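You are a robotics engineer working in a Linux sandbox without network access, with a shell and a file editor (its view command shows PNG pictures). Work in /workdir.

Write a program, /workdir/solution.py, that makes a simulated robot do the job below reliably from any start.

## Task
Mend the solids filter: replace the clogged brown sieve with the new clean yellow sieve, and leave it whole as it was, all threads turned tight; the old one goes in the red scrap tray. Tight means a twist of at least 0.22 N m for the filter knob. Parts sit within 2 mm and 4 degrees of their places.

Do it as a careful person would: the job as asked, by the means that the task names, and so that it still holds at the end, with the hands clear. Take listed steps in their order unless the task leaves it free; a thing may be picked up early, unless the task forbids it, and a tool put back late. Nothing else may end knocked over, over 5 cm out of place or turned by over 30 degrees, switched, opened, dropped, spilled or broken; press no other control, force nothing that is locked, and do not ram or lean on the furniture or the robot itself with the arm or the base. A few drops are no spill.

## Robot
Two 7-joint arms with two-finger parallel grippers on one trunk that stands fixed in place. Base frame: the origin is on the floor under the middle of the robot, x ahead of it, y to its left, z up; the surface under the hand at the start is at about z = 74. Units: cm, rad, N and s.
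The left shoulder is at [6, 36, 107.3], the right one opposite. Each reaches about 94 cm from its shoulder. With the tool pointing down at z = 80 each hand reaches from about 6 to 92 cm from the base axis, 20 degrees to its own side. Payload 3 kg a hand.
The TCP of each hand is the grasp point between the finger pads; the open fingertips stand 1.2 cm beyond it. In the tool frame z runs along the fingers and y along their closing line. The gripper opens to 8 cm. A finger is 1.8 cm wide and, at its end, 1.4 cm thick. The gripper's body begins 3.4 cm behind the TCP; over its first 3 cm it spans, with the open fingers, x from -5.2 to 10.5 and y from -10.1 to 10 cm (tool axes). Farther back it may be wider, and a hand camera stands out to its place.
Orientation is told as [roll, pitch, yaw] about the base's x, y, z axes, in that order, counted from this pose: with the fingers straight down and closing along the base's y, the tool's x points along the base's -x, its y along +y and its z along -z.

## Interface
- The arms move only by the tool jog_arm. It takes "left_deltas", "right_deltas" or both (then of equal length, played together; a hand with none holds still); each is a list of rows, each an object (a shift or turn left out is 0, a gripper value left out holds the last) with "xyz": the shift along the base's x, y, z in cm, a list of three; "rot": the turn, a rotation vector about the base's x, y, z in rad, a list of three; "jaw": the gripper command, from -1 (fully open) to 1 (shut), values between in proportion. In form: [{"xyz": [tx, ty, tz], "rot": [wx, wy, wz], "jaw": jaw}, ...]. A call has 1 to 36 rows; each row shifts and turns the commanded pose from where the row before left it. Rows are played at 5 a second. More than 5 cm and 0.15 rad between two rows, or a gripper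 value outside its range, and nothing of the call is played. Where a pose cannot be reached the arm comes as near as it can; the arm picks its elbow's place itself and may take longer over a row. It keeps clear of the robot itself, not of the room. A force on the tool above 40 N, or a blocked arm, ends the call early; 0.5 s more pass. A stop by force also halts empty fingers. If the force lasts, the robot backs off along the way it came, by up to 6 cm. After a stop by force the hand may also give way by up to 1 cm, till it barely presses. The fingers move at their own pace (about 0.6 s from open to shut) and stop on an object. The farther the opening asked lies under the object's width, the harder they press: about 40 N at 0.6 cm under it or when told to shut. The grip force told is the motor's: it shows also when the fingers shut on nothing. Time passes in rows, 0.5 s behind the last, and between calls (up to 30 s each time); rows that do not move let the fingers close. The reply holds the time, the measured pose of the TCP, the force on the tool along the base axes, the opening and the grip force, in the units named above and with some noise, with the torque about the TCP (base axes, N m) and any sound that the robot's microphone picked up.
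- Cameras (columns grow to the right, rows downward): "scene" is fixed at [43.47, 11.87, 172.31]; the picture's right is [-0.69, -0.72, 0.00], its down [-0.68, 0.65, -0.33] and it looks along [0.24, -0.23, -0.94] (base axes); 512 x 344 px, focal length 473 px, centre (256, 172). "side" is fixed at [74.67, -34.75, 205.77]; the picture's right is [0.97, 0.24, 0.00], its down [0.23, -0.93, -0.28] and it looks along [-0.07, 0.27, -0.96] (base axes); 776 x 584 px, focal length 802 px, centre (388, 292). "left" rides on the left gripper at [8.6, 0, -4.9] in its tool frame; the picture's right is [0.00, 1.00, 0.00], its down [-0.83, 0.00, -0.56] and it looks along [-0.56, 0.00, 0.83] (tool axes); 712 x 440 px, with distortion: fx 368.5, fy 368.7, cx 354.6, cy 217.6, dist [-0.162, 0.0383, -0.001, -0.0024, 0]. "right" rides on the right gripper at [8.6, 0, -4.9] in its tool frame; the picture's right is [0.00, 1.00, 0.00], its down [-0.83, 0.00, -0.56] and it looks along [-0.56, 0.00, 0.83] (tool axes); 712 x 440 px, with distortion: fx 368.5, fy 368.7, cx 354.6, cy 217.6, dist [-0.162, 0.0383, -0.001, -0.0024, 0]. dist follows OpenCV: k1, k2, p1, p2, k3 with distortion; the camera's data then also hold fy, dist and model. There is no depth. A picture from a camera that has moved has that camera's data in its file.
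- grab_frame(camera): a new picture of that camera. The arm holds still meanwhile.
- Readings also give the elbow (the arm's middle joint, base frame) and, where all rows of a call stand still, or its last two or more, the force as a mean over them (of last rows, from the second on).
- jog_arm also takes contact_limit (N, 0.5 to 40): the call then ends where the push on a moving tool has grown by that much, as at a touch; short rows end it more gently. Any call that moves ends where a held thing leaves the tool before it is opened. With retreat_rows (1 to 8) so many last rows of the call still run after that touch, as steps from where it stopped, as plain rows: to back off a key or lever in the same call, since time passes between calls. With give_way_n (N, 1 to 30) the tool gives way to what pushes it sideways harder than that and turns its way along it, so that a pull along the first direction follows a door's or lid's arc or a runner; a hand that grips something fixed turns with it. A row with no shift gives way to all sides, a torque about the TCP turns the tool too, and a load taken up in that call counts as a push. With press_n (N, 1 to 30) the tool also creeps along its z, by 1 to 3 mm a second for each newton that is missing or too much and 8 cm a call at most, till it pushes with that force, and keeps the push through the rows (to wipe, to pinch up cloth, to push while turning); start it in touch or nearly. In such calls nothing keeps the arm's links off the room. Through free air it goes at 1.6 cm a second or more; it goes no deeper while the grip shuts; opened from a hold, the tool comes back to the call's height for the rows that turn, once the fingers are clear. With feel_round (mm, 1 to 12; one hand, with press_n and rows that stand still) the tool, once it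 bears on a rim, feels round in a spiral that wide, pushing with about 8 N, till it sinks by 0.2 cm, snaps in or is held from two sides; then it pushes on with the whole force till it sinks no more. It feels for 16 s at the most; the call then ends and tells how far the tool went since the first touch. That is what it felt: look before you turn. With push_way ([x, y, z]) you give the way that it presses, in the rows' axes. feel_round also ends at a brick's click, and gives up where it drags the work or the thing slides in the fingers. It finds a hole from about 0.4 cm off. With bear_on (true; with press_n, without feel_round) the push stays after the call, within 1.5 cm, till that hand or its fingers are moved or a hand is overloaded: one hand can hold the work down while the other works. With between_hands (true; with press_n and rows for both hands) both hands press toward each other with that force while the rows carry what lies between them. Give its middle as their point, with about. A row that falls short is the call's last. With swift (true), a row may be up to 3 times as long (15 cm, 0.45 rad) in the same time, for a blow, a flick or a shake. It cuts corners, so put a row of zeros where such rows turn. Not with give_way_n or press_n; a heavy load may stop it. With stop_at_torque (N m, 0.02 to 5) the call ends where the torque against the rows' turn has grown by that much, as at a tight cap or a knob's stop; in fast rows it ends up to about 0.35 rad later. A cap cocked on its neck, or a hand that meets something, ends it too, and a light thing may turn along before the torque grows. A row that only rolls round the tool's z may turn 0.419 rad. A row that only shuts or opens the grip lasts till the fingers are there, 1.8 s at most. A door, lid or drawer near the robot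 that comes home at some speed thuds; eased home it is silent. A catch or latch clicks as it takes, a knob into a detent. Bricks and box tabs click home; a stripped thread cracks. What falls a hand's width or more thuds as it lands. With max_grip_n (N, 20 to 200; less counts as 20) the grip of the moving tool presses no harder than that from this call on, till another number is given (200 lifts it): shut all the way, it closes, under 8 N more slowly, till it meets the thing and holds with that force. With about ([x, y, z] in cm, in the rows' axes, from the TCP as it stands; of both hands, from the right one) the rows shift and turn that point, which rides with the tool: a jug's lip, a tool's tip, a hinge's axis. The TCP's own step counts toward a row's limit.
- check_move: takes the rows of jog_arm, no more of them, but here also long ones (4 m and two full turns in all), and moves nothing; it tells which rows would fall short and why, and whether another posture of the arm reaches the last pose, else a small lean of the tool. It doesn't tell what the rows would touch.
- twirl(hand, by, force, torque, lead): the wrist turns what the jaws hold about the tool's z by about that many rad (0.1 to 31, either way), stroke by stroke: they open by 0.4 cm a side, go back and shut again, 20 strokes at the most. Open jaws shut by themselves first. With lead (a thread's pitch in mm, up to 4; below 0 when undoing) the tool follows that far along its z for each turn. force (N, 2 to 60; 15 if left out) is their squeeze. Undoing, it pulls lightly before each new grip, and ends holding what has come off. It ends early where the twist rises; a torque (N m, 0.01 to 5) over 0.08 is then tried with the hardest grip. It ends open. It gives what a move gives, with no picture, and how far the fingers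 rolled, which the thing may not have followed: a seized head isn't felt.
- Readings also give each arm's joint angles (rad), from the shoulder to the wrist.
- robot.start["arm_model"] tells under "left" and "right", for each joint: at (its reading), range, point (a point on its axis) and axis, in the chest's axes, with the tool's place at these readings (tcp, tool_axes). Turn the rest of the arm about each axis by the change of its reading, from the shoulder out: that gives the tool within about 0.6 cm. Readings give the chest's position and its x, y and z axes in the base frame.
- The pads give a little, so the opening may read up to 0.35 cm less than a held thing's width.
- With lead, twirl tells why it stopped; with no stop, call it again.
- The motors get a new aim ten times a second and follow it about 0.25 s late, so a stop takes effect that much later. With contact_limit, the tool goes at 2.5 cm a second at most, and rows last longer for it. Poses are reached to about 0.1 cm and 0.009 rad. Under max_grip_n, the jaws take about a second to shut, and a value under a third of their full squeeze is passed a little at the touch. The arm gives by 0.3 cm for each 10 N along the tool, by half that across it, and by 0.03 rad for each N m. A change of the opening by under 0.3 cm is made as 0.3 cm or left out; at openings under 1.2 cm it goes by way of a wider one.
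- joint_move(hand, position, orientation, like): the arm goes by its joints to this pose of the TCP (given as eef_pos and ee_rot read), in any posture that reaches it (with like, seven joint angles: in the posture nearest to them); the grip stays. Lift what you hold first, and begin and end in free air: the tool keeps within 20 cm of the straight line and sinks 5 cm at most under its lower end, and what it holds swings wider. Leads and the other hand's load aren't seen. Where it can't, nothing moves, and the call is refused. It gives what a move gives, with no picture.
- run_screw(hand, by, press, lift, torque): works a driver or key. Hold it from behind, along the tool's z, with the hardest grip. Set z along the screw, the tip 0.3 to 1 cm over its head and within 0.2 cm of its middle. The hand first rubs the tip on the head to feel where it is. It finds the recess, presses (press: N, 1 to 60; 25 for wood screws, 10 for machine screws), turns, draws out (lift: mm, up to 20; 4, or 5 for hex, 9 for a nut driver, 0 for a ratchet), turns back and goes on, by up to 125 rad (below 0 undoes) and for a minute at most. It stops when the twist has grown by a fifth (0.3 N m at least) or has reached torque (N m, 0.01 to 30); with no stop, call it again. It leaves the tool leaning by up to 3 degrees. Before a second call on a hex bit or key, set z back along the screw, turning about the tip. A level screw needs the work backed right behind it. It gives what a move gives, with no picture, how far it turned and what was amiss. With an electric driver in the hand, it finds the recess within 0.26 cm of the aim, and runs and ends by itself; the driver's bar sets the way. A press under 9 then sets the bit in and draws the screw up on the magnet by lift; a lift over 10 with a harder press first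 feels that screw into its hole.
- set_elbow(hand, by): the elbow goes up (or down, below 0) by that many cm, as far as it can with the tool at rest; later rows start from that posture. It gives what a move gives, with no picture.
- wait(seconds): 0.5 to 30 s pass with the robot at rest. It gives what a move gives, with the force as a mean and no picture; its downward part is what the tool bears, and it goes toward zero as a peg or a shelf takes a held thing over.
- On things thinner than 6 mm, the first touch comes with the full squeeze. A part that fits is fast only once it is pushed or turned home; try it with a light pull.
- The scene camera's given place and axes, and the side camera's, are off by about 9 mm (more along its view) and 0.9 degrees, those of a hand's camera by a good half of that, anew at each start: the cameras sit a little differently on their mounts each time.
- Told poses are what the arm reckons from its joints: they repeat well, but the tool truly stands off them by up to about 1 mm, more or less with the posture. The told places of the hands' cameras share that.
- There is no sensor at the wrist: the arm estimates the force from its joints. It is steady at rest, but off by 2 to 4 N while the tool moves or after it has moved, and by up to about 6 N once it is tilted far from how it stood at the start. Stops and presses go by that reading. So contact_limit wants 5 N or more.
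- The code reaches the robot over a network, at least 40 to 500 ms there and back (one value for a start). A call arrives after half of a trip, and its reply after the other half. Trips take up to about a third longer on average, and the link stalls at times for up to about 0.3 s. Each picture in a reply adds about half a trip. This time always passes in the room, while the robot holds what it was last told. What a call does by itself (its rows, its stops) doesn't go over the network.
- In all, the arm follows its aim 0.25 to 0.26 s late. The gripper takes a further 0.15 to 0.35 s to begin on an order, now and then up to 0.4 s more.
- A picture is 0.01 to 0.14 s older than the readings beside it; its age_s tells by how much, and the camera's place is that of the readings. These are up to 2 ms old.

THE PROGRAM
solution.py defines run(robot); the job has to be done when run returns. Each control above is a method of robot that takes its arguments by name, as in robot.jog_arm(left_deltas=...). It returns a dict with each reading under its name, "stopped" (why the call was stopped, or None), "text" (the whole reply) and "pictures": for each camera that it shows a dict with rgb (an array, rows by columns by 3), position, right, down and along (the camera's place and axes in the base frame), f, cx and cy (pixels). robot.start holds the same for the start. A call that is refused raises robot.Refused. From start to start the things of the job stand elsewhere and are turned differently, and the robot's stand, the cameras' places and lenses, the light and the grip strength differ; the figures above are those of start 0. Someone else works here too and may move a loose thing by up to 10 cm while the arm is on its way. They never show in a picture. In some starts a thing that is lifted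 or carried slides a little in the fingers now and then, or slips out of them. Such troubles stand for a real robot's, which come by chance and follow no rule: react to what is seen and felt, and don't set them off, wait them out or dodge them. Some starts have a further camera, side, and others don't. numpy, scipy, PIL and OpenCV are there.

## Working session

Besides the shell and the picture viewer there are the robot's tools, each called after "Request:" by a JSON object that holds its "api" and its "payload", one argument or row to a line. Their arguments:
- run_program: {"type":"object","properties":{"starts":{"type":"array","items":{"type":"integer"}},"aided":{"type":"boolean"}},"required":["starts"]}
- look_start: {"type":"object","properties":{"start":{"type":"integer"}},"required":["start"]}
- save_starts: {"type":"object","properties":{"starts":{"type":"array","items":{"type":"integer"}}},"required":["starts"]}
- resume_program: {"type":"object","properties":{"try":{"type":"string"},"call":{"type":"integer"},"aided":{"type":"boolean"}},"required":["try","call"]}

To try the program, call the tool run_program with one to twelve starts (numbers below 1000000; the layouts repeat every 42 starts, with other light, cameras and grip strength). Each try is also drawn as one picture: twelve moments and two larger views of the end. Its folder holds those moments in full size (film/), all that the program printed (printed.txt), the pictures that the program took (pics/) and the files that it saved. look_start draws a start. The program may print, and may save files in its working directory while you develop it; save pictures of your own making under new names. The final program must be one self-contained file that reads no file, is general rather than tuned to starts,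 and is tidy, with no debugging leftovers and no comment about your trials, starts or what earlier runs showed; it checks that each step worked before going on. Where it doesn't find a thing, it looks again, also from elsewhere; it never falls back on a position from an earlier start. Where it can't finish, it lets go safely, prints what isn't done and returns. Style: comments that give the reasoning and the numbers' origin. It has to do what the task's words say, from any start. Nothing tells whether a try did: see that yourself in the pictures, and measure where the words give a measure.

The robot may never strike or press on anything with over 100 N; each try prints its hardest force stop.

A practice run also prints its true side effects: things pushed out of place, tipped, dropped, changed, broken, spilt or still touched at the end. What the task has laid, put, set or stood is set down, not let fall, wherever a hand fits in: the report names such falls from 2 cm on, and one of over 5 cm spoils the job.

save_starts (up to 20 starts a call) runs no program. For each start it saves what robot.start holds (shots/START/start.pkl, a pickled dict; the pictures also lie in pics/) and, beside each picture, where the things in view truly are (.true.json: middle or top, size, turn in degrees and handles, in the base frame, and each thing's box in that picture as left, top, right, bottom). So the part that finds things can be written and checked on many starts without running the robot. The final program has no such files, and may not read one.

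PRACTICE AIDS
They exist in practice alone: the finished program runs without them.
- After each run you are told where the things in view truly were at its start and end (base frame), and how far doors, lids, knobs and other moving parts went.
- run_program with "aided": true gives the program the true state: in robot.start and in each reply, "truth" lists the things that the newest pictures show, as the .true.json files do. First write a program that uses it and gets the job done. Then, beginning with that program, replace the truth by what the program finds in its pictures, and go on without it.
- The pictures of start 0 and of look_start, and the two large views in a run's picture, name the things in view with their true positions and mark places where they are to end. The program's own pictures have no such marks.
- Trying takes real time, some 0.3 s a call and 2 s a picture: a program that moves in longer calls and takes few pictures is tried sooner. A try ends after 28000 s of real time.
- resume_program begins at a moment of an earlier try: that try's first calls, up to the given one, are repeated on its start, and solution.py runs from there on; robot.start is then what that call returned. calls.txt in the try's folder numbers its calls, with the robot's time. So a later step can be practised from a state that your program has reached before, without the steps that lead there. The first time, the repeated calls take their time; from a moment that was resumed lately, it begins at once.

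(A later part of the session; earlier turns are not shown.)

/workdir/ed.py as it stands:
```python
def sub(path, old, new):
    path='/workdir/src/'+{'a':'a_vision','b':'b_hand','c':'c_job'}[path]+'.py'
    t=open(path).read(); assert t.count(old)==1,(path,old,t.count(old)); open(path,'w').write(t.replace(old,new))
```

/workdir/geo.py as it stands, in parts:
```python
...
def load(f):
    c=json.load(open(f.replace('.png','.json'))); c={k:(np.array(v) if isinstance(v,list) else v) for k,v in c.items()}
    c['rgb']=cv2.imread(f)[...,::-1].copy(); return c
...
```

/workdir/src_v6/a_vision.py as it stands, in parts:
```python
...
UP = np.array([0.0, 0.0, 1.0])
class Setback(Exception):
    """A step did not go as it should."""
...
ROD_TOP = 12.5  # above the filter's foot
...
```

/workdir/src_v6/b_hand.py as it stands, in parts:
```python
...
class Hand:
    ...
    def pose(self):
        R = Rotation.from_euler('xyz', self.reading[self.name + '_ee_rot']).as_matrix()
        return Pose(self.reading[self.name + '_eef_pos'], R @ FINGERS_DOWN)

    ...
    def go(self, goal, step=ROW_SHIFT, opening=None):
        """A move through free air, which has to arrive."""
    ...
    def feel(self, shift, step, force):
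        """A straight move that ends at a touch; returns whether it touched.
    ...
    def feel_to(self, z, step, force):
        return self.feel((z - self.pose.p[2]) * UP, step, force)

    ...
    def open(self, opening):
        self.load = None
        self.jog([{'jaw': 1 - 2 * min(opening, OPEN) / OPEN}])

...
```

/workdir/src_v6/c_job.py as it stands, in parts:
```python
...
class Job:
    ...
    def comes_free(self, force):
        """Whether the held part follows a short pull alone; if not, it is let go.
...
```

```bash
cd /workdir && python3 - <<'EOF'
from ed import sub
sub('b','''            name, self.load = self.load.part.name, None
            raise Setback(f'the {name} has slipped out of the fingers')
''','''            name = self.load.part.name
            self.open(self.load.width + 0.75)  # or they would go on shutting, and grip the rod
            raise Setback(f'the {name} has slipped out of the fingers')
''')
sub('c','''        The filter weighs 9 N and stands loose between brackets 1.5 cm high, so
        the pull ends before it could leave them.
''','''        The filter weighs 9 N and stands loose between brackets 0.5 cm high. The
        arm gives 0.27 cm under that weight, so a pull of 0.7 cm leaves it in them.
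''')
EOF
echo "fit_on first feel:"; grep -hE "feel .* 0.35 8 -> " runs/0[23]*/log.txt | sed -E 's/.*-> (True|False).*/\1/' | sort | uniq -c
echo "draw_off:"; grep -h -A1 "> draw_off" runs/0[23]*/log.txt | grep feel | sed -E 's/.*-> (True|False).*F\[([^]]*)\].*/\1 \2/' | awk '{gsub(",",""); n++; if($1=="True")t++; z=$4; if(z<mn)mn=z; if(z>mx)mx=z} END{print n, t+0, mn, mx}'
echo "slips:"; grep -h -B1 -A4 "Setback: the .* has slipped" runs/033*/log.txt | cut -c1-200 | head -60
```

```text
fit_on first feel:
     85 False
      6 True
draw_off:
274 0 -4.0 2.4
slips:
 188.9 #118   !! jog_arm ['heard: thud', 'stopped in row 15 (right hand): the held thing left the tool; the commanded pose is now the measured one']
 188.9 #118  Setback: the knob has slipped out of the fingers.
 188.9 #118  > back_off
 190.3 #119   feel [0.   0.   1.49] 0.50 20 -> False | at [60.78, -4.73, 94.29] [-0.007, -0.002, 1.569] F[1.0, 0.4, -2.8] T[-0.07, 0.04, -0.13] w0.0
 190.3 #119  > find_again
 190.3 #119   > locate_fallen knob
--
 296.8 #182     !! jog_arm ['stopped in row 9 (right hand): the held thing left the tool; the commanded pose is now the measured one']
 296.8 #182  Setback: the baffle has slipped out of the fingers.
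 296.8 #182  > back_off
 299.8 #183   feel [0.   0.   5.02] 0.50 20 -> False | at [73.1, -11.61, 94.31] [0.0, -0.002, 0.002] F[-0.2, 0.2, -2.9] T[-0.05, -0.02, -0.04] w0.0
 299.8 #183  > find_again
 302.7 #187      TRUE blue baffle [73.1, -11.5, 83.1] -87.0 0
--
 446.4 #266   !! jog_arm ['stopped in row 3 (right hand): the held thing left the tool; the commanded pose is now the measured one']
 446.4 #266  Setback: the brown sieve has slipped out of the fingers.
 446.4 #266  > back_off
 452.4 #267   feel [ 0.    0.   12.06] 0.50 20 -> False | at [56.46, 12.61, 94.25] [0.005, 0.574, 1.829] F[-1.3, 0.2, -0.3] T[-0.12, -0.2, -0.12] w0.03
 452.4 #267  > find_again
 452.4 #267   > locate_fallen brown sieve
--
 530.0 #307   !! jog_arm ['stopped in row 3 (right hand): the held thing left the tool; the commanded pose is now the measured one']
 530.0 #307  Setback: the brown sieve has slipped out of the fingers.
 530.0 #307  > back_off
 531.3 #308   feel [0.   0.   0.85] 0.50 20 -> False | at [56.41, 12.8, 94.34] [-0.007, 0.578, 1.826] F[-0.7, -0.7, -0.7] T[-0.24, -0.12, -0.05] w0.0
 531.3 #308  > find_again
 531.3 #308   > locate_fallen brown sieve
```

```bash
cd /workdir && grep -E -A3 "feel .* 0.35 8 -> True" runs/0[23]*/log.txt | cut -c1-210; grep -h "hardest press" -r runs/033_start3/*.txt | head -3
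```

```text
runs/027_start301/log.txt: 526.5 #347   feel [-0.   -0.   -4.07] 0.35 8 -> True | at [78.14, -6.44, 88.18] [-0.003, 0.001, -0.077] F[1.4, 0.6, -0.8] T[0.04, 0.0, -0.15] w2.3
runs/027_start301/log.txt- 529.3 #348   feel [-0.   -0.   -3.53] 0.35 12 -> False | at [78.12, -6.44, 84.66] [-0.003, 0.001, -0.077] F[1.3, 0.3, -1.0] T[0.05, 0.1, -0.08] w2.3
runs/027_start301/log.txt- 531.4 #349   feel [-0.   -0.   -0.61] 0.10 5 -> True | at [78.1, -6.46, 84.36] [-0.003, 0.001, -0.077] F[0.6, 0.4, -0.4] T[0.01, 0.03, -0.03] w2.3
runs/027_start301/log.txt- 534.3 #351   > sight_filter 0
--
runs/027_start303/log.txt: 883.3 #482   feel [-0.   -0.   -8.86] 0.35 8 -> True | at [67.87, 3.22, 91.32] [0.007, 0.581, -2.576] F[-0.4, 0.3, 1.1] T[0.41, 0.09, 0.08] w2.08
runs/027_start303/log.txt- 888.8 #483   feel [-0.   -0.   -8.33] 0.35 12 -> False | at [67.88, 3.19, 82.86] [0.003, 0.581, -2.578] F[-2.0, 2.7, 1.6] T[0.3, 0.21, -0.16] w1.98
runs/027_start303/log.txt- 890.7 #484   feel [-0.   -0.   -0.47] 0.10 5 -> True | at [67.86, 3.2, 82.64] [0.003, 0.578, -2.578] F[0.3, 0.5, 2.2] T[0.24, 0.23, -0.22] w1.98
runs/027_start303/log.txt- 893.9 #486   > sight_filter 0.58
--
runs/027_start307/log.txt: 482.0 #336   feel [-0.   -0.   -4.04] 0.35 8 -> True | at [68.07, -1.53, 88.26] [-0.007, -0.009, 0.005] F[-0.1, -0.4, -0.1] T[-0.08, -0.08, 0.19] w2.32
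runs/027_start307/log.txt- 484.9 #337   feel [-0.   -0.   -3.51] 0.35 12 -> False | at [68.06, -1.51, 84.74] [-0.007, -0.01, 0.005] F[1.2, -0.1, 1.2] T[0.07, 0.07, 0.19] w2.32
runs/027_start307/log.txt- 486.9 #338   feel [-0.   -0.   -0.59] 0.10 5 -> True | at [68.07, -1.53, 84.48] [-0.007, -0.01, 0.005] F[1.5, -0.4, 1.0] T[0.08, -0.05, 0.08] w2.32
runs/027_start307/log.txt- 489.8 #340   > sight_filter 0
--
runs/028_start317/log.txt: 636.9 #428   feel [-0.   -0.   -2.31] 0.35 8 -> True | at [73.26, 3.47, 87.61] [-0.007, 0.007, -0.007] F[-0.3, -0.4, 0.2] T[-0.01, 0.05, -0.18] w2.97
runs/028_start317/log.txt- 638.3 #429   feel [-0.   -0.   -1.36] 0.35 12 -> False | at [73.29, 3.49, 86.21] [-0.005, 0.011, -0.007] F[-3.1, 0.2, 3.5] T[0.06, 0.09, 0.05] w2.97
runs/028_start317/log.txt- 640.1 #430   feel [-0.   -0.   -0.56] 0.10 5 -> False | at [73.32, 3.47, 85.93] [-0.002, 0.009, -0.007] F[-1.3, -1.3, 8.2] T[0.28, 0.07, 0.09] w2.97
runs/028_start317/log.txt- 642.6 #432   > sight_filter 0
--
runs/033_start3/log.txt: 524.5 #382   feel [-0.   -0.   -4.07] 0.35 8 -> True | at [78.12, -11.44, 88.11] [0.0, -0.003, -0.162] F[0.8, 0.6, -2.9] T[-0.24, 0.03, -0.01] w2.28
runs/033_start3/log.txt- 527.3 #383   feel [-0.   -0.   -3.55] 0.35 12 -> False | at [78.05, -11.47, 84.62] [-0.002, -0.005, -0.162] F[0.0, -0.8, 0.1] T[-0.41, -0.16, -0.13] w2.28
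runs/033_start3/log.txt- 529.4 #384   feel [-0.   -0.   -0.66] 0.10 5 -> False | at [78.09, -11.46, 84.26] [0.0, -0.007, -0.162] F[-0.3, -1.5, 3.7] T[-0.41, -0.1, -0.1] w2.26
runs/033_start3/log.txt- 533.0 #386   > sight_filter 0
--
runs/033_start7/log.txt: 528.7 #400   feel [-0.  -0.  -4.1] 0.35 8 -> True | at [78.08, -6.41, 88.11] [-0.007, 0.005, -0.005] F[-0.3, 0.5, -0.2] T[-0.21, -0.04, -0.05] w2.31
runs/033_start7/log.txt- 531.5 #401   feel [-0.   -0.   -3.51] 0.35 12 -> False | at [78.07, -6.42, 84.61] [-0.007, 0.003, -0.005] F[0.2, -0.2, 0.5] T[0.1, 0.02, 0.02] w2.31
runs/033_start7/log.txt- 533.7 #402   feel [-0.   -0.   -0.61] 0.10 5 -> True | at [78.07, -6.46, 84.31] [-0.007, 0.003, -0.005] F[1.0, 0.0, 0.9] T[0.06, 0.17, 0.05] w2.31
runs/033_start7/log.txt- 536.3 #404   > sight_filter 0
```

```bash
cd /workdir && python3 - <<'EOF'
from ed import sub
sub('c','''    def comes_free(self, force):
        """Whether the held part follows a short pull alone; if not, it is let go.

        The filter weighs 9 N and stands loose between brackets 0.5 cm high. The
        arm gives 0.27 cm under that weight, so a pull of 0.7 cm leaves it in them.
        """
        hand = self.hand
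        z = hand.pose.p[2]
        if not hand.feel_to(z + 0.7, 0.15, force) and hand.borne < 7:
            return True
''','''    def comes_free(self, force, rise=0.7, step=0.15):
        """Whether the held part follows a pull alone; if not, it is put back and let go.

        The filter weighs 9 N and stands loose between brackets 0.5 cm high. The arm
        gives 0.27 cm under that weight, so a first pull of 0.7 cm leaves it in them.
        """
        hand = self.hand
        z = hand.pose.p[2]
        if not hand.feel_to(z + rise, step, force) and hand.borne < 7:
            return True
''')
sub('c','''        part = self.hand.load.part
        self.stack.remove(part)
        if self.hand.feel_to(self.board + ROD_TOP + 1.0 + part.grip, 0.5, 20):
            raise Setback(f'the {part.name} sticks on the rod')
''','''        part = self.hand.load.part
        rise = self.board + ROD_TOP + 1.0 + part.grip - self.hand.pose.p[2]
        if not self.comes_free(20, rise, 0.5):  # the bore may catch for a moment on its way
            raise Setback(f'the {part.name} sticks on the rod')
        self.stack.remove(part)
''')
EOF
./mk.sh; grep -n "self.stack" src/c_job.py | head -30
```

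```text
113:        self.stack = list(CLOGGED)
136:        if KNOB in self.stack:
138:        return LIDDED_BOWL if LID in self.stack else OPEN_BOWL
251:        posts = [(0, 0, 5.3, 9.9 if LID in self.stack else 8.7),
252:                 (0, 0, 2.0 if len(self.stack) > 1 else 0.6, 12.8),
601:        self.stack.remove(part)
723:        self.stack.append(part)
790:        right_so_far = self.stack == MENDED[:len(self.stack)]
791:        wanted = MENDED[len(self.stack):][:1] if right_so_far and self.scrapped else []
805:            self.part = self.stack[-1]
836:        self.stack = [other for other in self.stack if other is not part]
842:                self.stack.append(part)
844:        if part not in self.stack:
880:        missing = [part for k, part in enumerate(MENDED) if self.stack[:k + 1] != MENDED[:k + 1]]
```

Request:
{"api": "run_program", "payload": {
  "starts": [1016,1007,1018,1020,1022,22],
  "aided": true
}}

```text
start 1016: the program ran to its end; ended at 713 s after 396 calls; force stops 0; side effects: none; picture: runs/036_start1016/film.png
truly, at the start (base frame, cm): clean yellow sieve middle [83.3, 27.5, 77.4], turned -71.0 degrees; blue baffle middle [78.1, 3.5, 83.1], turned -90.0 degrees; clear filter lid middle [78.1, 3.5, 84.5], turned -90.0 degrees; filter knob middle [78.1, 3.5, 87.0], turned -90.0 degrees; clogged brown sieve middle [78.1, 3.5, 79.8], turned -90.0 degrees; filter scrap top [75.6, -20.0, 75.4], turned -90.0 degrees; red scrap tray middle [75.6, -20.0, 76.5], turned -90.0 degrees; solids filter bowl middle [78.1, 3.5, 81.2], turned -90.0 degrees; work board middle [81.1, 3.5, 74.8], turned -90.0 degrees
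truly, at the end (base frame, cm): clean yellow sieve middle [78.1, 3.5, 79.8], turned -89.0 degrees; blue baffle middle [78.1, 3.4, 83.1], turned -94.0 degrees; clear filter lid middle [78.1, 3.5, 84.5], turned -85.0 degrees; filter knob middle [78.1, 3.5, 87.0], turned -148.0 degrees; clogged brown sieve middle [75.6, -20.1, 77.8], turned -113.0 degrees; filter scrap top [75.6, -20.0, 75.4], turned -90.0 degrees
#110 Setback: the knob has slipped out of the fingers.
#396 The filter is mended.
#396 real s 1134 sim s 712.9 elbow (np.float64(44.0), 'right', 48)

start 1007: the program ran to its end; ended at 792 s after 380 calls; force stops 0; side effects: none; picture: runs/036_start1007/film.png
truly, at the start (base frame, cm): clean yellow sieve middle [79.2, 27.6, 77.4], turned 28.0 degrees; blue baffle middle [78.1, 3.5, 83.1], turned -90.0 degrees; clear filter lid middle [78.1, 3.5, 84.5], turned -90.0 degrees; filter knob middle [78.1, 3.5, 87.0], turned -90.0 degrees; clogged brown sieve middle [78.1, 3.5, 79.8], turned -90.0 degrees; filter scrap top [75.6, -20.0, 75.4], turned -90.0 degrees; red scrap tray middle [75.6, -20.0, 76.5], turned -90.0 degrees; solids filter bowl middle [78.1, 3.5, 81.2], turned -90.0 degrees; work board middle [81.1, 3.5, 74.8], turned -90.0 degrees
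truly, at the end (base frame, cm): clean yellow sieve middle [78.0, 3.5, 79.8], turned 10.0 degrees; blue baffle middle [78.1, 3.5, 83.1], turned -90.0 degrees; clear filter lid middle [78.1, 3.5, 84.5], turned -88.0 degrees; filter knob middle [78.1, 3.5, 87.0], turned 169.0 degrees; clogged brown sieve middle [75.6, -20.0, 77.8], turned -120.0 degrees; filter scrap top [75.6, -20.0, 75.4], turned -90.0 degrees
#380 The filter is mended.
#380 real s 1127 sim s 792.0 elbow (np.float64(44.0), 'right', 79)

start 1018: the program ran to its end; ended at 1013 s after 526 calls; force stops 0; side effects: none; picture: runs/036_start1018/film.png
truly, at the start (base frame, cm): clean yellow sieve middle [79.9, 15.7, 77.4], turned 12.0 degrees; blue baffle middle [78.1, -6.5, 83.1], turned -90.0 degrees; clear filter lid middle [78.1, -6.5, 84.5], turned -90.0 degrees; filter knob middle [78.1, -6.5, 87.0], turned -90.0 degrees; clogged brown sieve middle [78.1, -6.5, 79.8], turned -90.0 degrees; filter scrap top [75.6, -30.0, 75.4], turned -90.0 degrees; red scrap tray middle [75.6, -30.0, 76.5], turned -90.0 degrees; solids filter bowl middle [78.1, -6.5, 81.2], turned -90.0 degrees; work board middle [81.1, -6.5, 74.8], turned -90.0 degrees
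truly, at the end (base frame, cm): clean yellow sieve middle [78.1, -6.5, 79.8], turned -11.0 degrees; blue baffle middle [78.1, -6.5, 83.1], turned -80.0 degrees; clear filter lid middle [78.1, -6.5, 84.5], turned -84.0 degrees; filter knob middle [78.1, -6.5, 87.0], turned -133.0 degrees; clogged brown sieve middle [75.6, -30.1, 77.8], turned -110.0 degrees; filter scrap top [75.6, -30.0, 75.4], turned -90.0 degrees
#113 Setback: the knob has slipped out of the fingers.
#453 Setback: the knob has slipped out of the fingers.
#526 The filter is mended.
#526 real s 1340 sim s 1012.7 elbow (np.float64(47.0), 'left', 435)

start 1020: the program ran to its end; ended at 759 s after 419 calls; force stops 0; side effects: none; picture: runs/036_start1020/film.png
truly, at the start (base frame, cm): clean yellow sieve middle [65.1, 18.7, 77.4], turned 99.0 degrees; blue baffle middle [63.1, -6.5, 83.1], turned -90.0 degrees; clear filter lid middle [63.1, -6.5, 84.5], turned -90.0 degrees; filter knob middle [63.1, -6.5, 87.0], turned -90.0 degrees; clogged brown sieve middle [63.1, -6.5, 79.8], turned -90.0 degrees; filter scrap top [60.6, -30.0, 75.4], turned -90.0 degrees; red scrap tray middle [60.6, -30.0, 76.5], turned -90.0 degrees; solids filter bowl middle [63.1, -6.5, 81.2], turned -90.0 degrees; work board middle [66.1, -6.5, 74.8], turned -90.0 degrees
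truly, at the end (base frame, cm): clean yellow sieve middle [63.1, -6.5, 79.8], turned 81.0 degrees; blue baffle middle [63.1, -6.5, 83.1], turned -90.0 degrees; clear filter lid middle [63.1, -6.5, 84.5], turned -94.0 degrees; filter knob middle [63.1, -6.5, 87.0], turned -120.0 degrees; clogged brown sieve middle [60.7, -30.0, 77.8], turned -138.0 degrees; filter scrap top [60.6, -30.0, 75.4], turned -90.0 degrees
#206 Setback: the brown sieve has slipped out of the fingers.
#289 Setback: the filter is no longer made out.
#419 The filter is mended.
#419 real s 1174 sim s 758.6 elbow (np.float64(47.2), 'left', 162)

start 1022: the program ran to its end; ended at 740 s after 357 calls; force stops 0; side effects: none; picture: runs/036_start1022/film.png
truly, at the start (base frame, cm): clean yellow sieve middle [66.9, 19.0, 77.4], turned -11.0 degrees; blue baffle middle [78.1, -1.5, 83.1], turned -90.0 degrees; clear filter lid middle [78.1, -1.5, 84.5], turned -90.0 degrees; filter knob middle [78.1, -1.5, 87.0], turned -90.0 degrees; clogged brown sieve middle [78.1, -1.5, 79.8], turned -90.0 degrees; filter scrap top [75.6, -25.0, 75.4], turned -90.0 degrees; red scrap tray middle [75.6, -25.0, 76.5], turned -90.0 degrees; solids filter bowl middle [78.1, -1.5, 81.2], turned -90.0 degrees; work board middle [81.1, -1.5, 74.8], turned -90.0 degrees
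truly, at the end (base frame, cm): clean yellow sieve middle [78.1, -1.5, 79.8], turned -25.0 degrees; blue baffle middle [78.1, -1.6, 83.1], turned -91.0 degrees; clear filter lid middle [78.1, -1.5, 84.5], turned -91.0 degrees; filter knob middle [78.1, -1.5, 87.0], turned 103.0 degrees; clogged brown sieve middle [75.7, -25.0, 77.8], turned -107.0 degrees; filter scrap top [75.6, -25.0, 75.4], turned -90.0 degrees
#357 The filter is mended.
#357 real s 1092 sim s 739.8 elbow (np.float64(41.8), 'left', 231)

start 22: the program ran to its end; ended at 913 s after 459 calls; force stops 0; side effects: none; picture: runs/036_start22/film.png
truly, at the start (base frame, cm): clean yellow sieve middle [74.7, 12.3, 77.4], turned -175.0 degrees; blue baffle middle [73.1, -11.5, 83.1], turned -90.0 degrees; clear filter lid middle [73.1, -11.5, 84.5], turned -90.0 degrees; filter knob middle [73.1, -11.5, 87.0], turned -90.0 degrees; clogged brown sieve middle [73.1, -11.5, 79.8], turned -90.0 degrees; filter scrap top [70.6, -35.0, 75.4], turned -90.0 degrees; red scrap tray middle [70.6, -35.0, 76.5], turned -90.0 degrees
truly, at the end (base frame, cm): clean yellow sieve middle [73.1, -11.5, 79.8], turned 158.0 degrees; blue baffle middle [73.1, -11.5, 83.1], turned -91.0 degrees; clear filter lid middle [73.1, -11.5, 84.5], turned -90.0 degrees; filter knob middle [73.1, -11.5, 87.0], turned 31.0 degrees; clogged brown sieve middle [70.6, -35.0, 77.8], turned -112.0 degrees; filter scrap top [70.6, -35.0, 75.4], turned -90.0 degrees
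#118 Setback: the knob has slipped out of the fingers.
#264 Setback: the brown sieve has slipped out of the fingers.
#459 The filter is mended.
#459 real s 1222 sim s 913.2 elbow (np.float64(52.2), 'left', 210)
```

```bash
cd /workdir && grep -h -B2 -A4 "Setback: the .* has slipped" runs/036*/log.txt | cut -c1-200; echo ======; awk '{n=$2; sub("#","",n); if (n+0>=258 && n+0<=306) print}' runs/036_start1020/log.txt | cut -c1-240
```

```text
 160.8 #107  > park
 163.3 #109   !! jog_arm ['heard: thud', 'stopped in row 9 (left hand): the held thing left the tool; the commanded pose is now the measured one']
 164.4 #110  Setback: the knob has slipped out of the fingers.
 164.4 #110  > back_off
 164.4 #110  > find_again
 164.4 #110   > locate_fallen knob
 167.8 #112    swing_to <[50.59 -0.47 94.3 ] y-2.660 t2.562> -> True | at [50.55, -0.45, 94.32] [0.005, 0.58, -2.66] F[1.7, 3.9, -0.5] T[-0.22, 0.2, -0.19] w4.55
--
 168.0 #110  > park
 172.9 #112   !! jog_arm ['heard: thud', 'stopped in row 20 (right hand): the held thing left the tool; the commanded pose is now the measured one']
 174.4 #113  Setback: the knob has slipped out of the fingers.
 174.4 #113  > back_off
 174.4 #113  > find_again
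 174.4 #113   > locate_fallen knob
 176.6 #115    swing_to <[54.43 -1.98 94.27] y2.590 t2.562> -> True | at [54.42, -1.98, 94.29] [-0.004, 0.58, 2.586] F[-1.1, 0.1, 0.8] T[0.03, -0.09, 0.18] w4.69
--
 712.2 #451   > thread_on [[-1.  0.  0.] [ 0.  1.  0.] [ 0.  0. -1.]]
 713.7 #452    !! jog_arm ['heard: thud', 'stopped in row 3 (right hand): the held thing left the tool; the commanded pose is now the measured one']
 714.9 #453  Setback: the knob has slipped out of the fingers.
 714.9 #453  > back_off
 717.2 #454   feel [0.   0.   3.76] 0.50 20 -> False | at [56.63, -6.53, 94.25] [-0.002, 0.004, 0.0] F[0.9, 0.5, -2.0] T[0.04, -0.03, -0.2] w4.46
 717.2 #454  > find_again
 717.2 #454   > locate_fallen knob
--
 296.0 #205      !! jog_arm ['head pan, tilt: [-0.051, 0.796]']
 297.2 #206      !! jog_arm ['head pan, tilt: [-0.051, 0.796]']
 297.2 #206  Setback: the brown sieve has slipped out of the fingers.
 297.2 #206  > back_off
 298.3 #207    !! jog_arm ['head pan, tilt: [-0.051, 0.796]']
 298.3 #207   feel [0.   0.   0.52] 0.50 20 -> False | at [62.92, -6.48, 94.19] [-0.002, 0.583, 2.583] F[0.4, 2.2, -0.3] T[-0.31, 0.04, -0.27] w2.88
 298.3 #207  > find_again
--
 184.0 #114  > park
 190.2 #117   !! jog_arm ['heard: thud', 'stopped in row 20 (right hand): the held thing left the tool; the commanded pose is now the measured one']
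 192.0 #118  Setback: the knob has slipped out of the fingers.
 192.0 #118  > back_off
 192.0 #118  > find_again
 192.0 #118   > locate_fallen knob
 194.5 #120    swing_to <[49.2   1.2  94.27] y2.683 t2.562> -> True | at [49.15, 1.17, 94.3] [-0.002, 0.583, 2.685] F[1.2, -0.1, -2.0] T[-0.02, 0.1, 0.12] w4.62
--
 448.2 #262   > draw_off
 450.2 #263      !! jog_arm ['stopped in row 7 (right hand): the held thing left the tool; the commanded pose is now the measured one']
 451.5 #264  Setback: the brown sieve has slipped out of the fingers.
 451.5 #264  > back_off
 455.4 #265   feel [0.   0.   7.71] 0.50 20 -> False | at [72.91, -11.5, 94.29] [0.002, 0.581, 2.452] F[0.2, 1.1, -1.4] T[-0.04, 0.01, 0.09] w2.88
 455.4 #265  > find_again
 456.9 #267   swing_to <[67.18 -6.71 95.08] y2.450 t2.562> -> True | at [67.16, -6.74, 95.0] [0.002, 0.583, 2.452] F[0.1, 0.9, -1.3] T[-0.01, -0.03, 0.14] w2.88
======
 362.8 #258    !! jog_arm ['head pan, tilt: [-0.051, 0.796]']
 363.9 #259    !! wait ['head pan, tilt: [-0.051, 0.796]']
 363.9 #260     search view260 yellow sieve [64.91 18.53 73.97] 12.80 0.40 -> <[65.11 18.69 75.03] y0.000 t0.000> s0.98 
 363.9 #260    find_in view260 yellow sieve [64.91 18.53 74.98] 12.80 -> <[65.12 18.69 74.98] y0.000 t0.000> 
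 366.1 #262   !! jog_arm ['head pan, tilt: [-0.051, 0.796]']
 367.2 #263    !! joint_move ['head pan, tilt: [-0.051, 0.796]']
 367.2 #263   swing_to <[64.97 18.55 94.27] y-2.386 t2.562> -> True | at [64.96, 18.58, 94.29] [-0.003, 0.581, -2.391] F[0.3, -1.8, -2.5] T[0.08, -0.34, 0.03] w8.0
 368.5 #264   !! jog_arm ['head pan, tilt: [-0.051, 0.796]']
 369.6 #265   !! wait ['head pan, tilt: [-0.051, 0.796]']
 369.6 #266    search view266 yellow sieve [65.12 18.69 73.97] 1.50 0.40 -> <[65.13 18.68 75.07] y0.000 t0.000> s0.96 
 369.6 #266   find_in view266 yellow sieve [65.12 18.69 74.98] 1.50 -> <[65.12 18.67 75.01] y0.000 t0.000> 
 370.9 #267     !! jog_arm ['head pan, tilt: [-0.051, 0.796]']
 371.9 #268     !! jog_arm ['head pan, tilt: [-0.051, 0.796]']
 371.9 #268    line_up <[64.98 18.53 83.6 ] y-2.386 t2.562> 0.07 -> None | at [65.02, 18.55, 83.71] [0.002, 0.578, -2.384] F[0.5, -2.4, -2.3] T[0.13, -0.31, -0.05] w4.6
 375.0 #269     !! jog_arm ['head pan, tilt: [-0.051, 0.796]']
 375.0 #269    feel [ 0.    0.   -3.55] 0.30 7 -> False | at [65.01, 18.5, 80.05] [0.002, 0.578, -2.384] F[-0.2, -1.3, -1.2] T[0.06, -0.18, -0.14] w4.6
 376.2 #270     !! jog_arm ['head pan, tilt: [-0.051, 0.796]']
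 376.2 #270    shut -> None | at [65.01, 18.52, 80.03] [0.002, 0.578, -2.384] F[-0.1, -1.2, -1.2] T[0.04, -0.2, -0.14] w2.08
 376.2 #270   close_on yellow sieve <[65.12 18.67 75.01] y0.000 t0.000> <[64.98 18.53 80.16] y-2.386 t2.562> -> None 
 377.5 #271   !! jog_arm ['head pan, tilt: [-0.051, 0.796]']
 377.5 #271  > fit_on
 377.5 #271   > thread_on [[ 0.77  0.39  0.5 ] [ 0.33 -0.92  0.21] [ 0.55  0.   -0.84]]
 379.0 #272    !! jog_arm ['head pan, tilt: [-0.051, 0.796]']
 380.9 #273    !! jog_arm ['head pan, tilt: [-0.051, 0.796]']
 381.8 #274    !! jog_arm ['head pan, tilt: [-0.051, 0.796]']
 382.9 #275     !! wait ['head pan, tilt: [-0.051, 0.796]']
 382.9 #276        TRUE clean yellow sieve [63.1, -6.3, 90.8] 79.0 0
 382.9 #276        TRUE solids filter bowl [63.1, -6.3, 81.5] -90.0 2
 382.9 #276    see_past_load -> view276 grasp [-2.548 -0.006  4.302] part <[63.15 -6.28 88.45] y-0.358 t0.005> up [0.003 0.004] s[0.93, 0.93, 0.91]
 384.2 #277     !! jog_arm ['head pan, tilt: [-0.051, 0.796]']
 384.2 #277    line_up <[62.89 -6.33 92.86] y-2.744 t2.564> -> None | at [62.89, -6.34, 92.91] [-0.004, 0.578, -2.746] F[-0.4, -0.7, -0.8] T[0.03, -0.35, -0.15] w2.08
 387.6 #278     !! jog_arm ['head pan, tilt: [-0.051, 0.796]']
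 387.6 #278    feel [-0.   -0.   -1.35] 0.10 6 -> False | at [62.91, -6.3, 91.47] [-0.004, 0.578, -2.746] F[0.7, -0.8, -2.0] T[0.11, -0.31, -0.07] w2.08
 388.5 #279   !! jog_arm ['head pan, tilt: [-0.051, 0.796]']
 394.1 #280    !! jog_arm ['head pan, tilt: [-0.051, 0.796]']
 394.1 #280   feel [-0.   -0.   -8.74] 0.35 8 -> False | at [62.87, -6.4, 82.74] [0.014, 0.579, -2.726] F[1.3, -1.5, -0.4] T[0.01, -0.24, -0.13] w2.05
 395.8 #281    !! jog_arm ['head pan, tilt: [-0.051, 0.796]']
 395.8 #281   feel [-0.   -0.   -0.63] 0.10 5 -> True | at [62.92, -6.42, 82.67] [0.012, 0.581, -2.726] F[1.3, -1.6, -0.4] T[0.06, -0.22, -0.1] w2.05
 397.5 #282   !! jog_arm ['head pan, tilt: [-0.051, 0.796]']
 399.4 #283   !! jog_arm ['head pan, tilt: [-0.051, 0.796]']
 399.4 #283   > sight_filter 0.58
 400.5 #285    !! jog_arm ['head pan, tilt: [-0.051, 0.796]']
 401.7 #286     !! joint_move ['head pan, tilt: [-0.051, 0.796]']
 401.7 #286    swing_to <[58.05 -8.4  94.27] y-2.739 t2.562> -> True | at [58.09, -8.36, 94.25] [0.004, 0.585, -2.737] F[1.5, -0.7, -1.4] T[0.07, -0.19, -0.07] w2.85
 403.0 #287    !! jog_arm ['head pan, tilt: [-0.051, 0.796]']
 404.1 #288    !! wait ['head pan, tilt: [-0.051, 0.796]']
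 404.1 #289       TRUE clean yellow sieve [63.0, -6.3, 80.0] 82.0 2
 404.1 #289       TRUE solids filter bowl [63.0, -6.3, 81.5] -90.0 2
 404.1 #289    search view289 open bowl [63.09 -6.25 74.97] 0.80 0.02 -> <[63.15 -6.25 74.97] y0.000 t0.000> s0.48 
 404.1 #289  Setback: the filter is no longer made out.
 404.1 #289  > back_off
 407.2 #290    !! jog_arm ['head pan, tilt: [-0.051, 0.796]']
 407.2 #290   feel [0.   0.   2.47] 0.50 20 -> False | at [58.0, -8.45, 94.24] [-0.002, 0.578, -2.742] F[1.1, -1.0, -1.0] T[-0.17, -0.21, -0.23] w8.0
 407.2 #290  > find_again
 407.2 #290   > retire
 410.4 #291     !! joint_move ['head pan, tilt: [-0.051, 0.796]']
 410.4 #291    swing_to <[ 31.    30.59 110.3 ] y0.000 t3.142> -> True | at [31.03, 30.6, 110.35] [-0.004, 0.0, -0.004] F[0.7, -1.0, -1.0] T[0.21, -0.18, -0.14] w8.0
 411.3 #292    !! jog_arm ['head pan, tilt: [-0.051, 0.796]']
 414.4 #294    !! joint_move ['head pan, tilt: [-0.051, 0.796]']
 414.4 #294   swing_to <[56.59 -2.18 95.08] y2.582 t2.562> -> True | at [56.57, -2.12, 95.05] [0.007, 0.581, 2.586] F[0.0, 0.6, 0.8] T[-0.34, -0.05, -0.14] w8.0
 415.3 #295   !! jog_arm ['head pan, tilt: [-0.051, 0.796]']
 416.5 #296   !! wait ['head pan, tilt: [-0.051, 0.796]']
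 416.5 #297    search view297 brown sieve [63.09 -6.25 77.37] 0.30 0.30 -> <[63.05 -6.36 77.52] y0.000 t0.000> s0.83 
 416.5 #297   seated view297 yellow sieve -> <[63.05 -6.36 77.52] y0.000 t0.000> 
 416.5 #297  > take_loose baffle
 416.5 #297   > locate baffle 0
 420.2 #299     !! joint_move ['head pan, tilt: [-0.051, 0.796]']
 420.2 #299    swing_to <[ 40.71 -15.53  94.27] y0.000 t3.142> -> True | at [40.71, -15.53, 94.3] [0.0, -0.002, 0.002] F[0.0, -0.8, -0.7] T[-0.07, 0.07, 0.25] w8.0
 421.0 #300    !! jog_arm ['head pan, tilt: [-0.051, 0.796]']
 422.2 #301    !! wait ['head pan, tilt: [-0.051, 0.796]']
 422.2 #302     search view302 baffle [ 41.61 -15.53  73.97] 12.80 0.40 -> <[ 41.58 -15.54  73.99] y0.011 t0.000> s0.98 
 422.2 #302    find_in view302 baffle [ 41.61 -15.53  73.97] 12.80 -> <[ 41.58 -15.54  73.97] y0.011 t0.000> 
 424.5 #304   !! jog_arm ['head pan, tilt: [-0.051, 0.796]']
 425.7 #305   !! wait ['head pan, tilt: [-0.051, 0.796]']
 425.7 #306    search view306 baffle [ 41.58 -15.54  73.97] 1.50 0.40 -> <[ 41.58 -15.54  74.03] y0.012 t0.000> s0.89 
 425.7 #306   find_in view306 baffle [ 41.58 -15.54  73.97] 1.50 -> <[ 41.6  -15.54  74.  ] y0.012 t0.000> 
```

```bash
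cd /workdir && grep -v "head pan, tilt: \[[-0-9., ]*\]'\]$" runs/036_start1020/log.txt | awk '{n=$2; sub("#","",n); if (n+0>=186 && n+0<=256) print}' | cut -c1-240; grep "TRUE solids" runs/036_start1020/log.txt; awk '{n=$2; sub("#","",n); if (n+0>=200 && n+0<=207) print}' runs/036_start1020/log.txt | cut -c1-240
```

```text
 270.2 #188   swing_to <[ 57.47 -29.96  95.97] y0.000 t3.142> -> True | at [57.4, -29.86, 95.97] [0.002, -0.002, 0.004] F[0.6, -0.7, -0.1] T[0.04, 0.08, 0.07] w3.8
 273.4 #191      TRUE blue baffle [41.6, -15.5, 74.9] -89.0 0
 273.4 #191    search view191 scrap tray [ 60.62 -29.96  74.97] 16.80 0.40 -> <[ 60.68 -30.05  75.2 ] y0.001 t0.000> s0.75 
 273.4 #191   find_in view191 scrap tray [ 60.62 -29.96  74.97] 16.80 -> <[ 60.72 -29.98  74.97] y-0.000 t0.000> 
 273.4 #191  > take_off_rod brown sieve
 273.4 #191   > sight_filter 0.58
 277.9 #193    swing_to <[58.48 -3.6  94.27] y2.578 t2.562> -> True | at [58.48, -3.53, 94.26] [0.004, 0.578, 2.58] F[0.4, 0.3, 0.3] T[-0.27, -0.16, -0.21] w8.0
 279.9 #196    search view196 open bowl [63.11 -6.53 74.97] 0.80 0.02 -> <[63.09 -6.51 74.98] y0.000 t0.000> s0.90 
 279.9 #196    search view196 brown sieve [63.09 -6.51 77.37] 0.30 0.30 -> <[63.1  -6.53 77.24] y0.000 t0.000> s0.75 
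 279.9 #196   seated view196 brown sieve -> <[63.1  -6.53 77.24] y0.000 t0.000> 
 282.2 #198   swing_to <[62.92 -6.41 94.27] y2.579 t2.562> -> True | at [62.91, -6.37, 94.28] [-0.002, 0.576, 2.58] F[0.1, 1.0, 1.1] T[-0.36, 0.18, 0.05] w8.0
 285.8 #201    line_up <[62.92 -6.41 84.71] y2.579 t2.562> 0.07 -> None | at [62.91, -6.45, 84.72] [-0.002, 0.585, 2.583] F[1.5, 1.3, 1.3] T[-0.22, 0.15, -0.07] w2.85
 288.1 #202    feel [ 0.   0.  -2.2] 0.30 7 -> False | at [62.91, -6.44, 82.52] [-0.002, 0.585, 2.583] F[0.4, 1.1, 0.0] T[-0.33, 0.07, -0.2] w2.85
 289.3 #203    shut -> None | at [62.9, -6.42, 82.5] [-0.002, 0.585, 2.583] F[0.2, 1.0, 0.1] T[-0.35, 0.08, -0.2] w2.08
 289.3 #203   close_on brown sieve <[63.09 -6.51 77.37] y0.000 t0.000> <[62.92 -6.41 82.52] y2.579 t2.562> -> None 
 291.0 #204    feel [0.  0.  0.7] 0.15 12 -> False | at [62.91, -6.44, 83.17] [-0.002, 0.585, 2.583] F[0.6, 1.2, -1.0] T[-0.37, 0.12, -0.33] w2.08
 291.0 #204   comes_free 12 -> True 
 291.0 #204   > draw_off
 297.2 #206  Setback: the brown sieve has slipped out of the fingers.
 297.2 #206  > back_off
 298.3 #207   feel [0.   0.   0.52] 0.50 20 -> False | at [62.92, -6.48, 94.19] [-0.002, 0.583, 2.583] F[0.4, 2.2, -0.3] T[-0.31, 0.04, -0.27] w2.88
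 298.3 #207  > find_again
 299.6 #209   swing_to <[56.6  -2.42 95.08] y2.579 t2.562> -> True | at [56.62, -2.42, 95.11] [-0.004, 0.578, 2.576] F[0.9, 2.3, 0.5] T[-0.4, -0.03, -0.16] w2.88
 302.3 #212      TRUE clogged brown sieve [63.1, -6.3, 80.0] -101.0 2
 302.3 #212      TRUE solids filter bowl [63.1, -6.3, 81.5] -90.0 2
 302.3 #212    search view212 brown sieve [63.09 -6.51 77.37] 0.30 0.30 -> <[63.14 -6.37 77.5 ] y0.000 t0.000> s0.82 
 302.3 #212   seated view212 brown sieve -> <[63.14 -6.37 77.5 ] y0.000 t0.000> 
 302.3 #212  > locate scrap tray
 305.4 #214   swing_to <[ 57.57 -29.98  95.97] y0.000 t3.142> -> True | at [57.56, -30.01, 95.94] [0.0, -0.003, -0.002] F[0.8, 0.3, -0.2] T[-0.44, 0.21, 0.04] w7.95
 307.4 #217    search view217 scrap tray [ 60.72 -29.98  74.97] 16.80 0.40 -> <[ 60.68 -30.04  75.22] y0.000 t0.000> s0.75 
 307.4 #217   find_in view217 scrap tray [ 60.72 -29.98  74.97] 16.80 -> <[ 60.71 -29.98  74.97] y-0.001 t0.000> 
 307.4 #217  > take_off_rod brown sieve
 307.4 #217   > sight_filter 0.58
 311.9 #219    swing_to <[58.45 -3.59 94.27] y2.579 t2.562> -> True | at [58.48, -3.58, 94.24] [-0.002, 0.583, 2.58] F[0.1, 1.5, 0.0] T[-0.51, -0.13, 0.01] w7.95
 313.8 #222    search view222 open bowl [63.09 -6.51 74.97] 0.80 0.02 -> <[63.12 -6.31 75.03] y0.000 t0.000> s0.51 
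 316.2 #225    swing_to <[56.16 -2.14 98.33] y2.579 t2.562> -> True | at [56.23, -2.21, 98.34] [-0.001, 0.581, 2.574] F[1.0, 0.2, -0.8] T[-0.31, 0.08, -0.08] w7.95
 318.2 #228    search view228 open bowl [63.09 -6.51 74.97] 4 0.02 -> <[63.09 -6.25 75.  ] y0.000 t0.000> s0.60 
 318.2 #228    search view228 brown sieve [63.09 -6.25 77.37] 0.30 0.30 -> <[63.12 -6.35 77.5 ] y0.000 t0.000> s0.89 
 318.2 #228   seated view228 brown sieve -> <[63.12 -6.35 77.5 ] y0.000 t0.000> 
 319.8 #229   swing_to <[62.92 -6.14 94.27] y2.582 t2.562> -> True | at [62.91, -6.16, 94.25] [0.0, 0.581, 2.585] F[-0.3, 1.4, 1.1] T[-0.37, 0.11, -0.14] w7.95
 323.8 #232    line_up <[62.92 -6.14 84.67] y2.582 t2.562> 0.07 -> None | at [62.92, -6.13, 84.65] [0.0, 0.579, 2.585] F[1.0, 1.1, 0.3] T[-0.3, 0.06, 0.0] w2.9
 326.1 #233    feel [ 0.    0.   -2.13] 0.30 7 -> False | at [62.95, -6.13, 82.58] [0.004, 0.58, 2.587] F[1.6, 1.0, 3.5] T[-0.09, -0.03, -0.03] w2.88
 327.3 #234    shut -> None | at [62.92, -6.12, 82.53] [0.007, 0.578, 2.588] F[1.1, 1.0, 3.4] T[-0.08, -0.01, -0.06] w2.0
 327.3 #234   close_on brown sieve <[63.09 -6.25 77.37] y0.000 t0.000> <[62.92 -6.14 82.52] y2.582 t2.562> -> None 
 328.9 #235    feel [0.  0.  0.7] 0.15 12 -> False | at [62.92, -6.14, 83.2] [0.003, 0.578, 2.587] F[0.6, 0.9, -1.1] T[-0.14, -0.05, -0.27] w2.0
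 328.9 #235   comes_free 12 -> True 
 328.9 #235   > draw_off
 333.8 #236     feel [ 0.    0.   10.42] 0.50 20 -> False | at [62.92, -6.18, 93.71] [0.003, 0.578, 2.587] F[-0.3, 1.5, 0.0] T[-0.4, 0.0, -0.24] w2.0
 333.8 #236    comes_free 20 10.42 0.50 -> True 
 333.8 #236  > scrap
 338.5 #241       TRUE clogged brown sieve [60.7, -30.1, 82.1] -137.0 2
 338.5 #241       TRUE solids filter bowl [63.1, -6.4, 81.5] -90.0 2
 338.5 #241   see_past_load -> view241 grasp [-2.389  0.029  4.187] part <[ 60.67 -30.13  79.82] y-0.632 t0.006> up [0.005 0.003] s[0.5, 0.5, 0.66]
 338.5 #241    search view241 scrap tray [ 60.71 -29.98  74.97] 4 0.40 -> <[ 60.58 -30.01  75.1 ] y-0.000 t0.000> s0.98 
 338.5 #241   find_in view241 scrap tray [ 60.71 -29.98  74.97] 4 -> <[ 60.63 -30.04  74.97] y0.000 t0.000> 
 343.0 #243    feel [-0.   -0.   -4.06] 0.40 7 -> False | at [60.63, -29.74, 80.59] [0.0, 0.576, 1.953] F[-1.3, 0.0, -0.4] T[-0.35, -0.18, 0.26] w2.0
 344.6 #244    feel [-0.   -0.   -0.81] 0.12 5 -> True | at [60.63, -29.72, 80.4] [0.0, 0.574, 1.953] F[-1.0, 0.0, 1.0] T[-0.23, -0.1, 0.2] w2.0
 347.1 #246   stand_down [ 60.63 -30.04  75.37] [[ 0.31 -0.93  0.2 ] [-0.78 -0.37 -0.51] [ 0.55  0.   -0.84]] -> True 
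 347.1 #246   > locate brown sieve 0.58
 349.8 #249    swing_to <[ 57.66 -22.59  94.27] y1.950 t2.562> -> True | at [57.68, -22.52, 94.26] [0.002, 0.581, 1.955] F[-1.0, -0.9, 0.1] T[0.01, -0.34, 0.12] w3.7
 352.5 #252       TRUE clogged brown sieve [60.7, -30.0, 77.8] -138.0 0
 352.5 #252     search view252 brown sieve [ 60.63 -30.04  73.97] 12.80 0.40 -> <[ 60.85 -30.23  73.82] y0.000 t0.000> s0.46 
 352.5 #252     search view252 brown sieve [ 60.63 -30.04  74.97] 12.80 0.40 -> <[ 60.73 -29.97  75.49] y0.000 t0.000> s0.78 
 352.5 #252    find_in view252 brown sieve [ 60.63 -30.04  75.37] 12.80 -> <[ 60.76 -29.99  75.38] y0.000 t0.000> 
 352.5 #252  > retire
 357.8 #254   swing_to <[ 31.   -30.61 110.3 ] y0.000 t3.142> -> True | at [31.02, -30.64, 110.31] [0.002, 0.0, -0.002] F[0.9, -2.2, 0.6] T[0.2, 0.27, 0.08] w8.0
 358.6 #255  > take_loose yellow sieve
 358.6 #255   > locate yellow sieve 0.58
  11.2 #7         TRUE solids filter bowl [63.1, -6.5, 81.2] -90.0 0
 190.2 #124       TRUE solids filter bowl [63.1, -6.5, 81.2] -89.0 0
 302.3 #212      TRUE solids filter bowl [63.1, -6.3, 81.5] -90.0 2
 338.5 #241       TRUE solids filter bowl [63.1, -6.4, 81.5] -90.0 2
 382.9 #276        TRUE solids filter bowl [63.1, -6.3, 81.5] -90.0 2
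 404.1 #289       TRUE solids filter bowl [63.0, -6.3, 81.5] -90.0 2
 520.8 #384        TRUE solids filter bowl [63.1, -6.4, 81.5] -90.0 2
 546.7 #394       TRUE solids filter bowl [63.0, -6.6, 81.2] -90.0 0
 752.7 #416       TRUE solids filter bowl [63.1, -6.5, 81.2] -91.0 0
 285.0 #200   !! jog_arm ['head pan, tilt: [-0.051, 0.796]']
 285.8 #201     !! jog_arm ['head pan, tilt: [-0.051, 0.796]']
 285.8 #201    line_up <[62.92 -6.41 84.71] y2.579 t2.562> 0.07 -> None | at [62.91, -6.45, 84.72] [-0.002, 0.585, 2.583] F[1.5, 1.3, 1.3] T[-0.22, 0.15, -0.07] w2.85
 288.1 #202     !! jog_arm ['head pan, tilt: [-0.051, 0.796]']
 288.1 #202    feel [ 0.   0.  -2.2] 0.30 7 -> False | at [62.91, -6.44, 82.52] [-0.002, 0.585, 2.583] F[0.4, 1.1, 0.0] T[-0.33, 0.07, -0.2] w2.85
 289.3 #203     !! jog_arm ['head pan, tilt: [-0.051, 0.796]']
 289.3 #203    shut -> None | at [62.9, -6.42, 82.5] [-0.002, 0.585, 2.583] F[0.2, 1.0, 0.1] T[-0.35, 0.08, -0.2] w2.08
 289.3 #203   close_on brown sieve <[63.09 -6.51 77.37] y0.000 t0.000> <[62.92 -6.41 82.52] y2.579 t2.562> -> None 
 291.0 #204     !! jog_arm ['head pan, tilt: [-0.051, 0.796]']
 291.0 #204    feel [0.  0.  0.7] 0.15 12 -> False | at [62.91, -6.44, 83.17] [-0.002, 0.585, 2.583] F[0.6, 1.2, -1.0] T[-0.37, 0.12, -0.33] w2.08
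 291.0 #204   comes_free 12 -> True 
 291.0 #204   > draw_off
 296.0 #205      !! jog_arm ['head pan, tilt: [-0.051, 0.796]']
 297.2 #206      !! jog_arm ['head pan, tilt: [-0.051, 0.796]']
 297.2 #206  Setback: the brown sieve has slipped out of the fingers.
 297.2 #206  > back_off
 298.3 #207    !! jog_arm ['head pan, tilt: [-0.051, 0.796]']
 298.3 #207   feel [0.   0.   0.52] 0.50 20 -> False | at [62.92, -6.48, 94.19] [-0.002, 0.583, 2.583] F[0.4, 2.2, -0.3] T[-0.31, 0.04, -0.27] w2.88
 298.3 #207  > find_again
```

```bash
cd /workdir && for f in runs/0[23]*/log.txt; do n=$(grep "TRUE solids" $f | awk '{z=$(NF-2); gsub("]","",z); if (z+0>81.25 || $NF+0>0) print}' | head -2 | tr '\n' ' '); [ -n "$n" ] && echo $f $n; done | cut -c1-220; ls runs/0[23]*/log.txt | wc -l
```

```text
runs/036_start1020/log.txt 302.3 #212 TRUE solids filter bowl [63.1, -6.3, 81.5] -90.0 2 338.5 #241 TRUE solids filter bowl [63.1, -6.4, 81.5] -90.0 2
82
```

```bash
cd /workdir && python3 - <<'EOF'
from ed import sub
sub('c','''    def comes_free(self, force, rise=0.7, step=0.15):
        """Whether the held part follows a pull alone; if not, it is put back and let go.

        The filter weighs 9 N and stands loose between brackets 0.5 cm high. The arm
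        gives 0.27 cm under that weight, so a first pull of 0.7 cm leaves it in them.
        """
        hand = self.hand
        z = hand.pose.p[2]
        if not hand.feel_to(z + rise, step, force) and hand.borne < 7:
            return True
''','''    def follows_pull(self, force):
        """Whether the held part follows a short pull alone; if not, it is let go.

        The filter weighs 9 N and stands loose between brackets 0.5 cm high. The arm
        gives over 0.2 cm under that weight, so a pull of 0.6 cm leaves it in them.
        """
        hand = self.hand
        z = hand.pose.p[2]
        if not hand.feel(0.6 * UP, 0.15, force) and hand.borne < 7:
            return True
''')
sub('c','''        part = self.hand.load.part
        rise = self.board + ROD_TOP + 1.0 + part.grip - self.hand.pose.p[2]
        if not self.comes_free(20, rise, 0.5):  # the bore may catch for a moment on its way
            raise Setback(f'the {part.name} sticks on the rod')
        self.stack.remove(part)
''','''        """Lift the held part off the rod, in short pulls.

        If it jams, or slips and leaves the fingers to shut on the rod, a long
        pull would take the whole filter along.
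        """
        hand, part = self.hand, self.hand.load.part
        while hand.pose.p[2] < self.board + ROD_TOP + 1.0 + part.grip:
            if not self.follows_pull(20):  # the bore may catch for a moment
                raise Setback(f'the {part.name} sticks on the rod')
        self.stack.remove(part)
''')
sub('c','''        if not self.comes_free(12):
            raise Setback(f'the {part.name} sticks in the filter')
''','')
sub('c','''if self.comes_free(7):''','''if self.follows_pull(7):''')
EOF
sed -i 's/comes_free/follows_pull/' dev.py; ./mk.sh; sed -n 560,606p src/c_job.py
```

```text
            self.hand.swing_to(meeting)

    def take_off_rod(self, part):
        """Grip the top part of the stack and draw it off the rod."""
        pose = self.seated(self.sight_filter(part.lean), part)
        if pose is None:
            raise Setback(f'the {part.name} does not show on the rod')
        if part is KNOB:
            return self.unscrew(pose.p[2])
        if part is BAFFLE and self.baffle_yaw is None:
            self.baffle_yaw = pose.yaw
        pose = Pose(self.on_axis(part.seat), pose.R)
        grip = grip_on(part, pose, self.attitudes(pose.p, part.lean)[0])
        # On a sieve, fingers opened wider than this would land on the bowl's rim.
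        opening = part.width + (0.75 if part.lean else 1.8)
        self.travel(raised(grip, ROD_TOP + 3.0 - part.seat - part.grip), opening)
        self.hand.go(raised(grip, 2.2), 1.5)
        self.close_on(part, pose, grip)
        self.draw_off()

    def follows_pull(self, force):
        """Whether the held part follows a short pull alone; if not, it is let go.

        The filter weighs 9 N and stands loose between brackets 0.5 cm high. The arm
        gives over 0.2 cm under that weight, so a pull of 0.6 cm leaves it in them.
        """
        hand = self.hand
        z = hand.pose.p[2]
        if not hand.feel(0.6 * UP, 0.15, force) and hand.borne < 7:
            return True
        hand.feel_to(z, 0.15, 15)
        hand.open(hand.opening + 0.9)
        return False

    def draw_off(self):
        """Lift the held part off the rod, in short pulls.

        If it jams, or slips and leaves the fingers to shut on the rod, a long
        pull would take the whole filter along.
        """
        hand, part = self.hand, self.hand.load.part
        while hand.pose.p[2] < self.board + ROD_TOP + 1.0 + part.grip:
            if not self.follows_pull(20):  # the bore may catch for a moment
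                raise Setback(f'the {part.name} sticks on the rod')
        self.stack.remove(part)

    def holding_at(self, foot, R):
```

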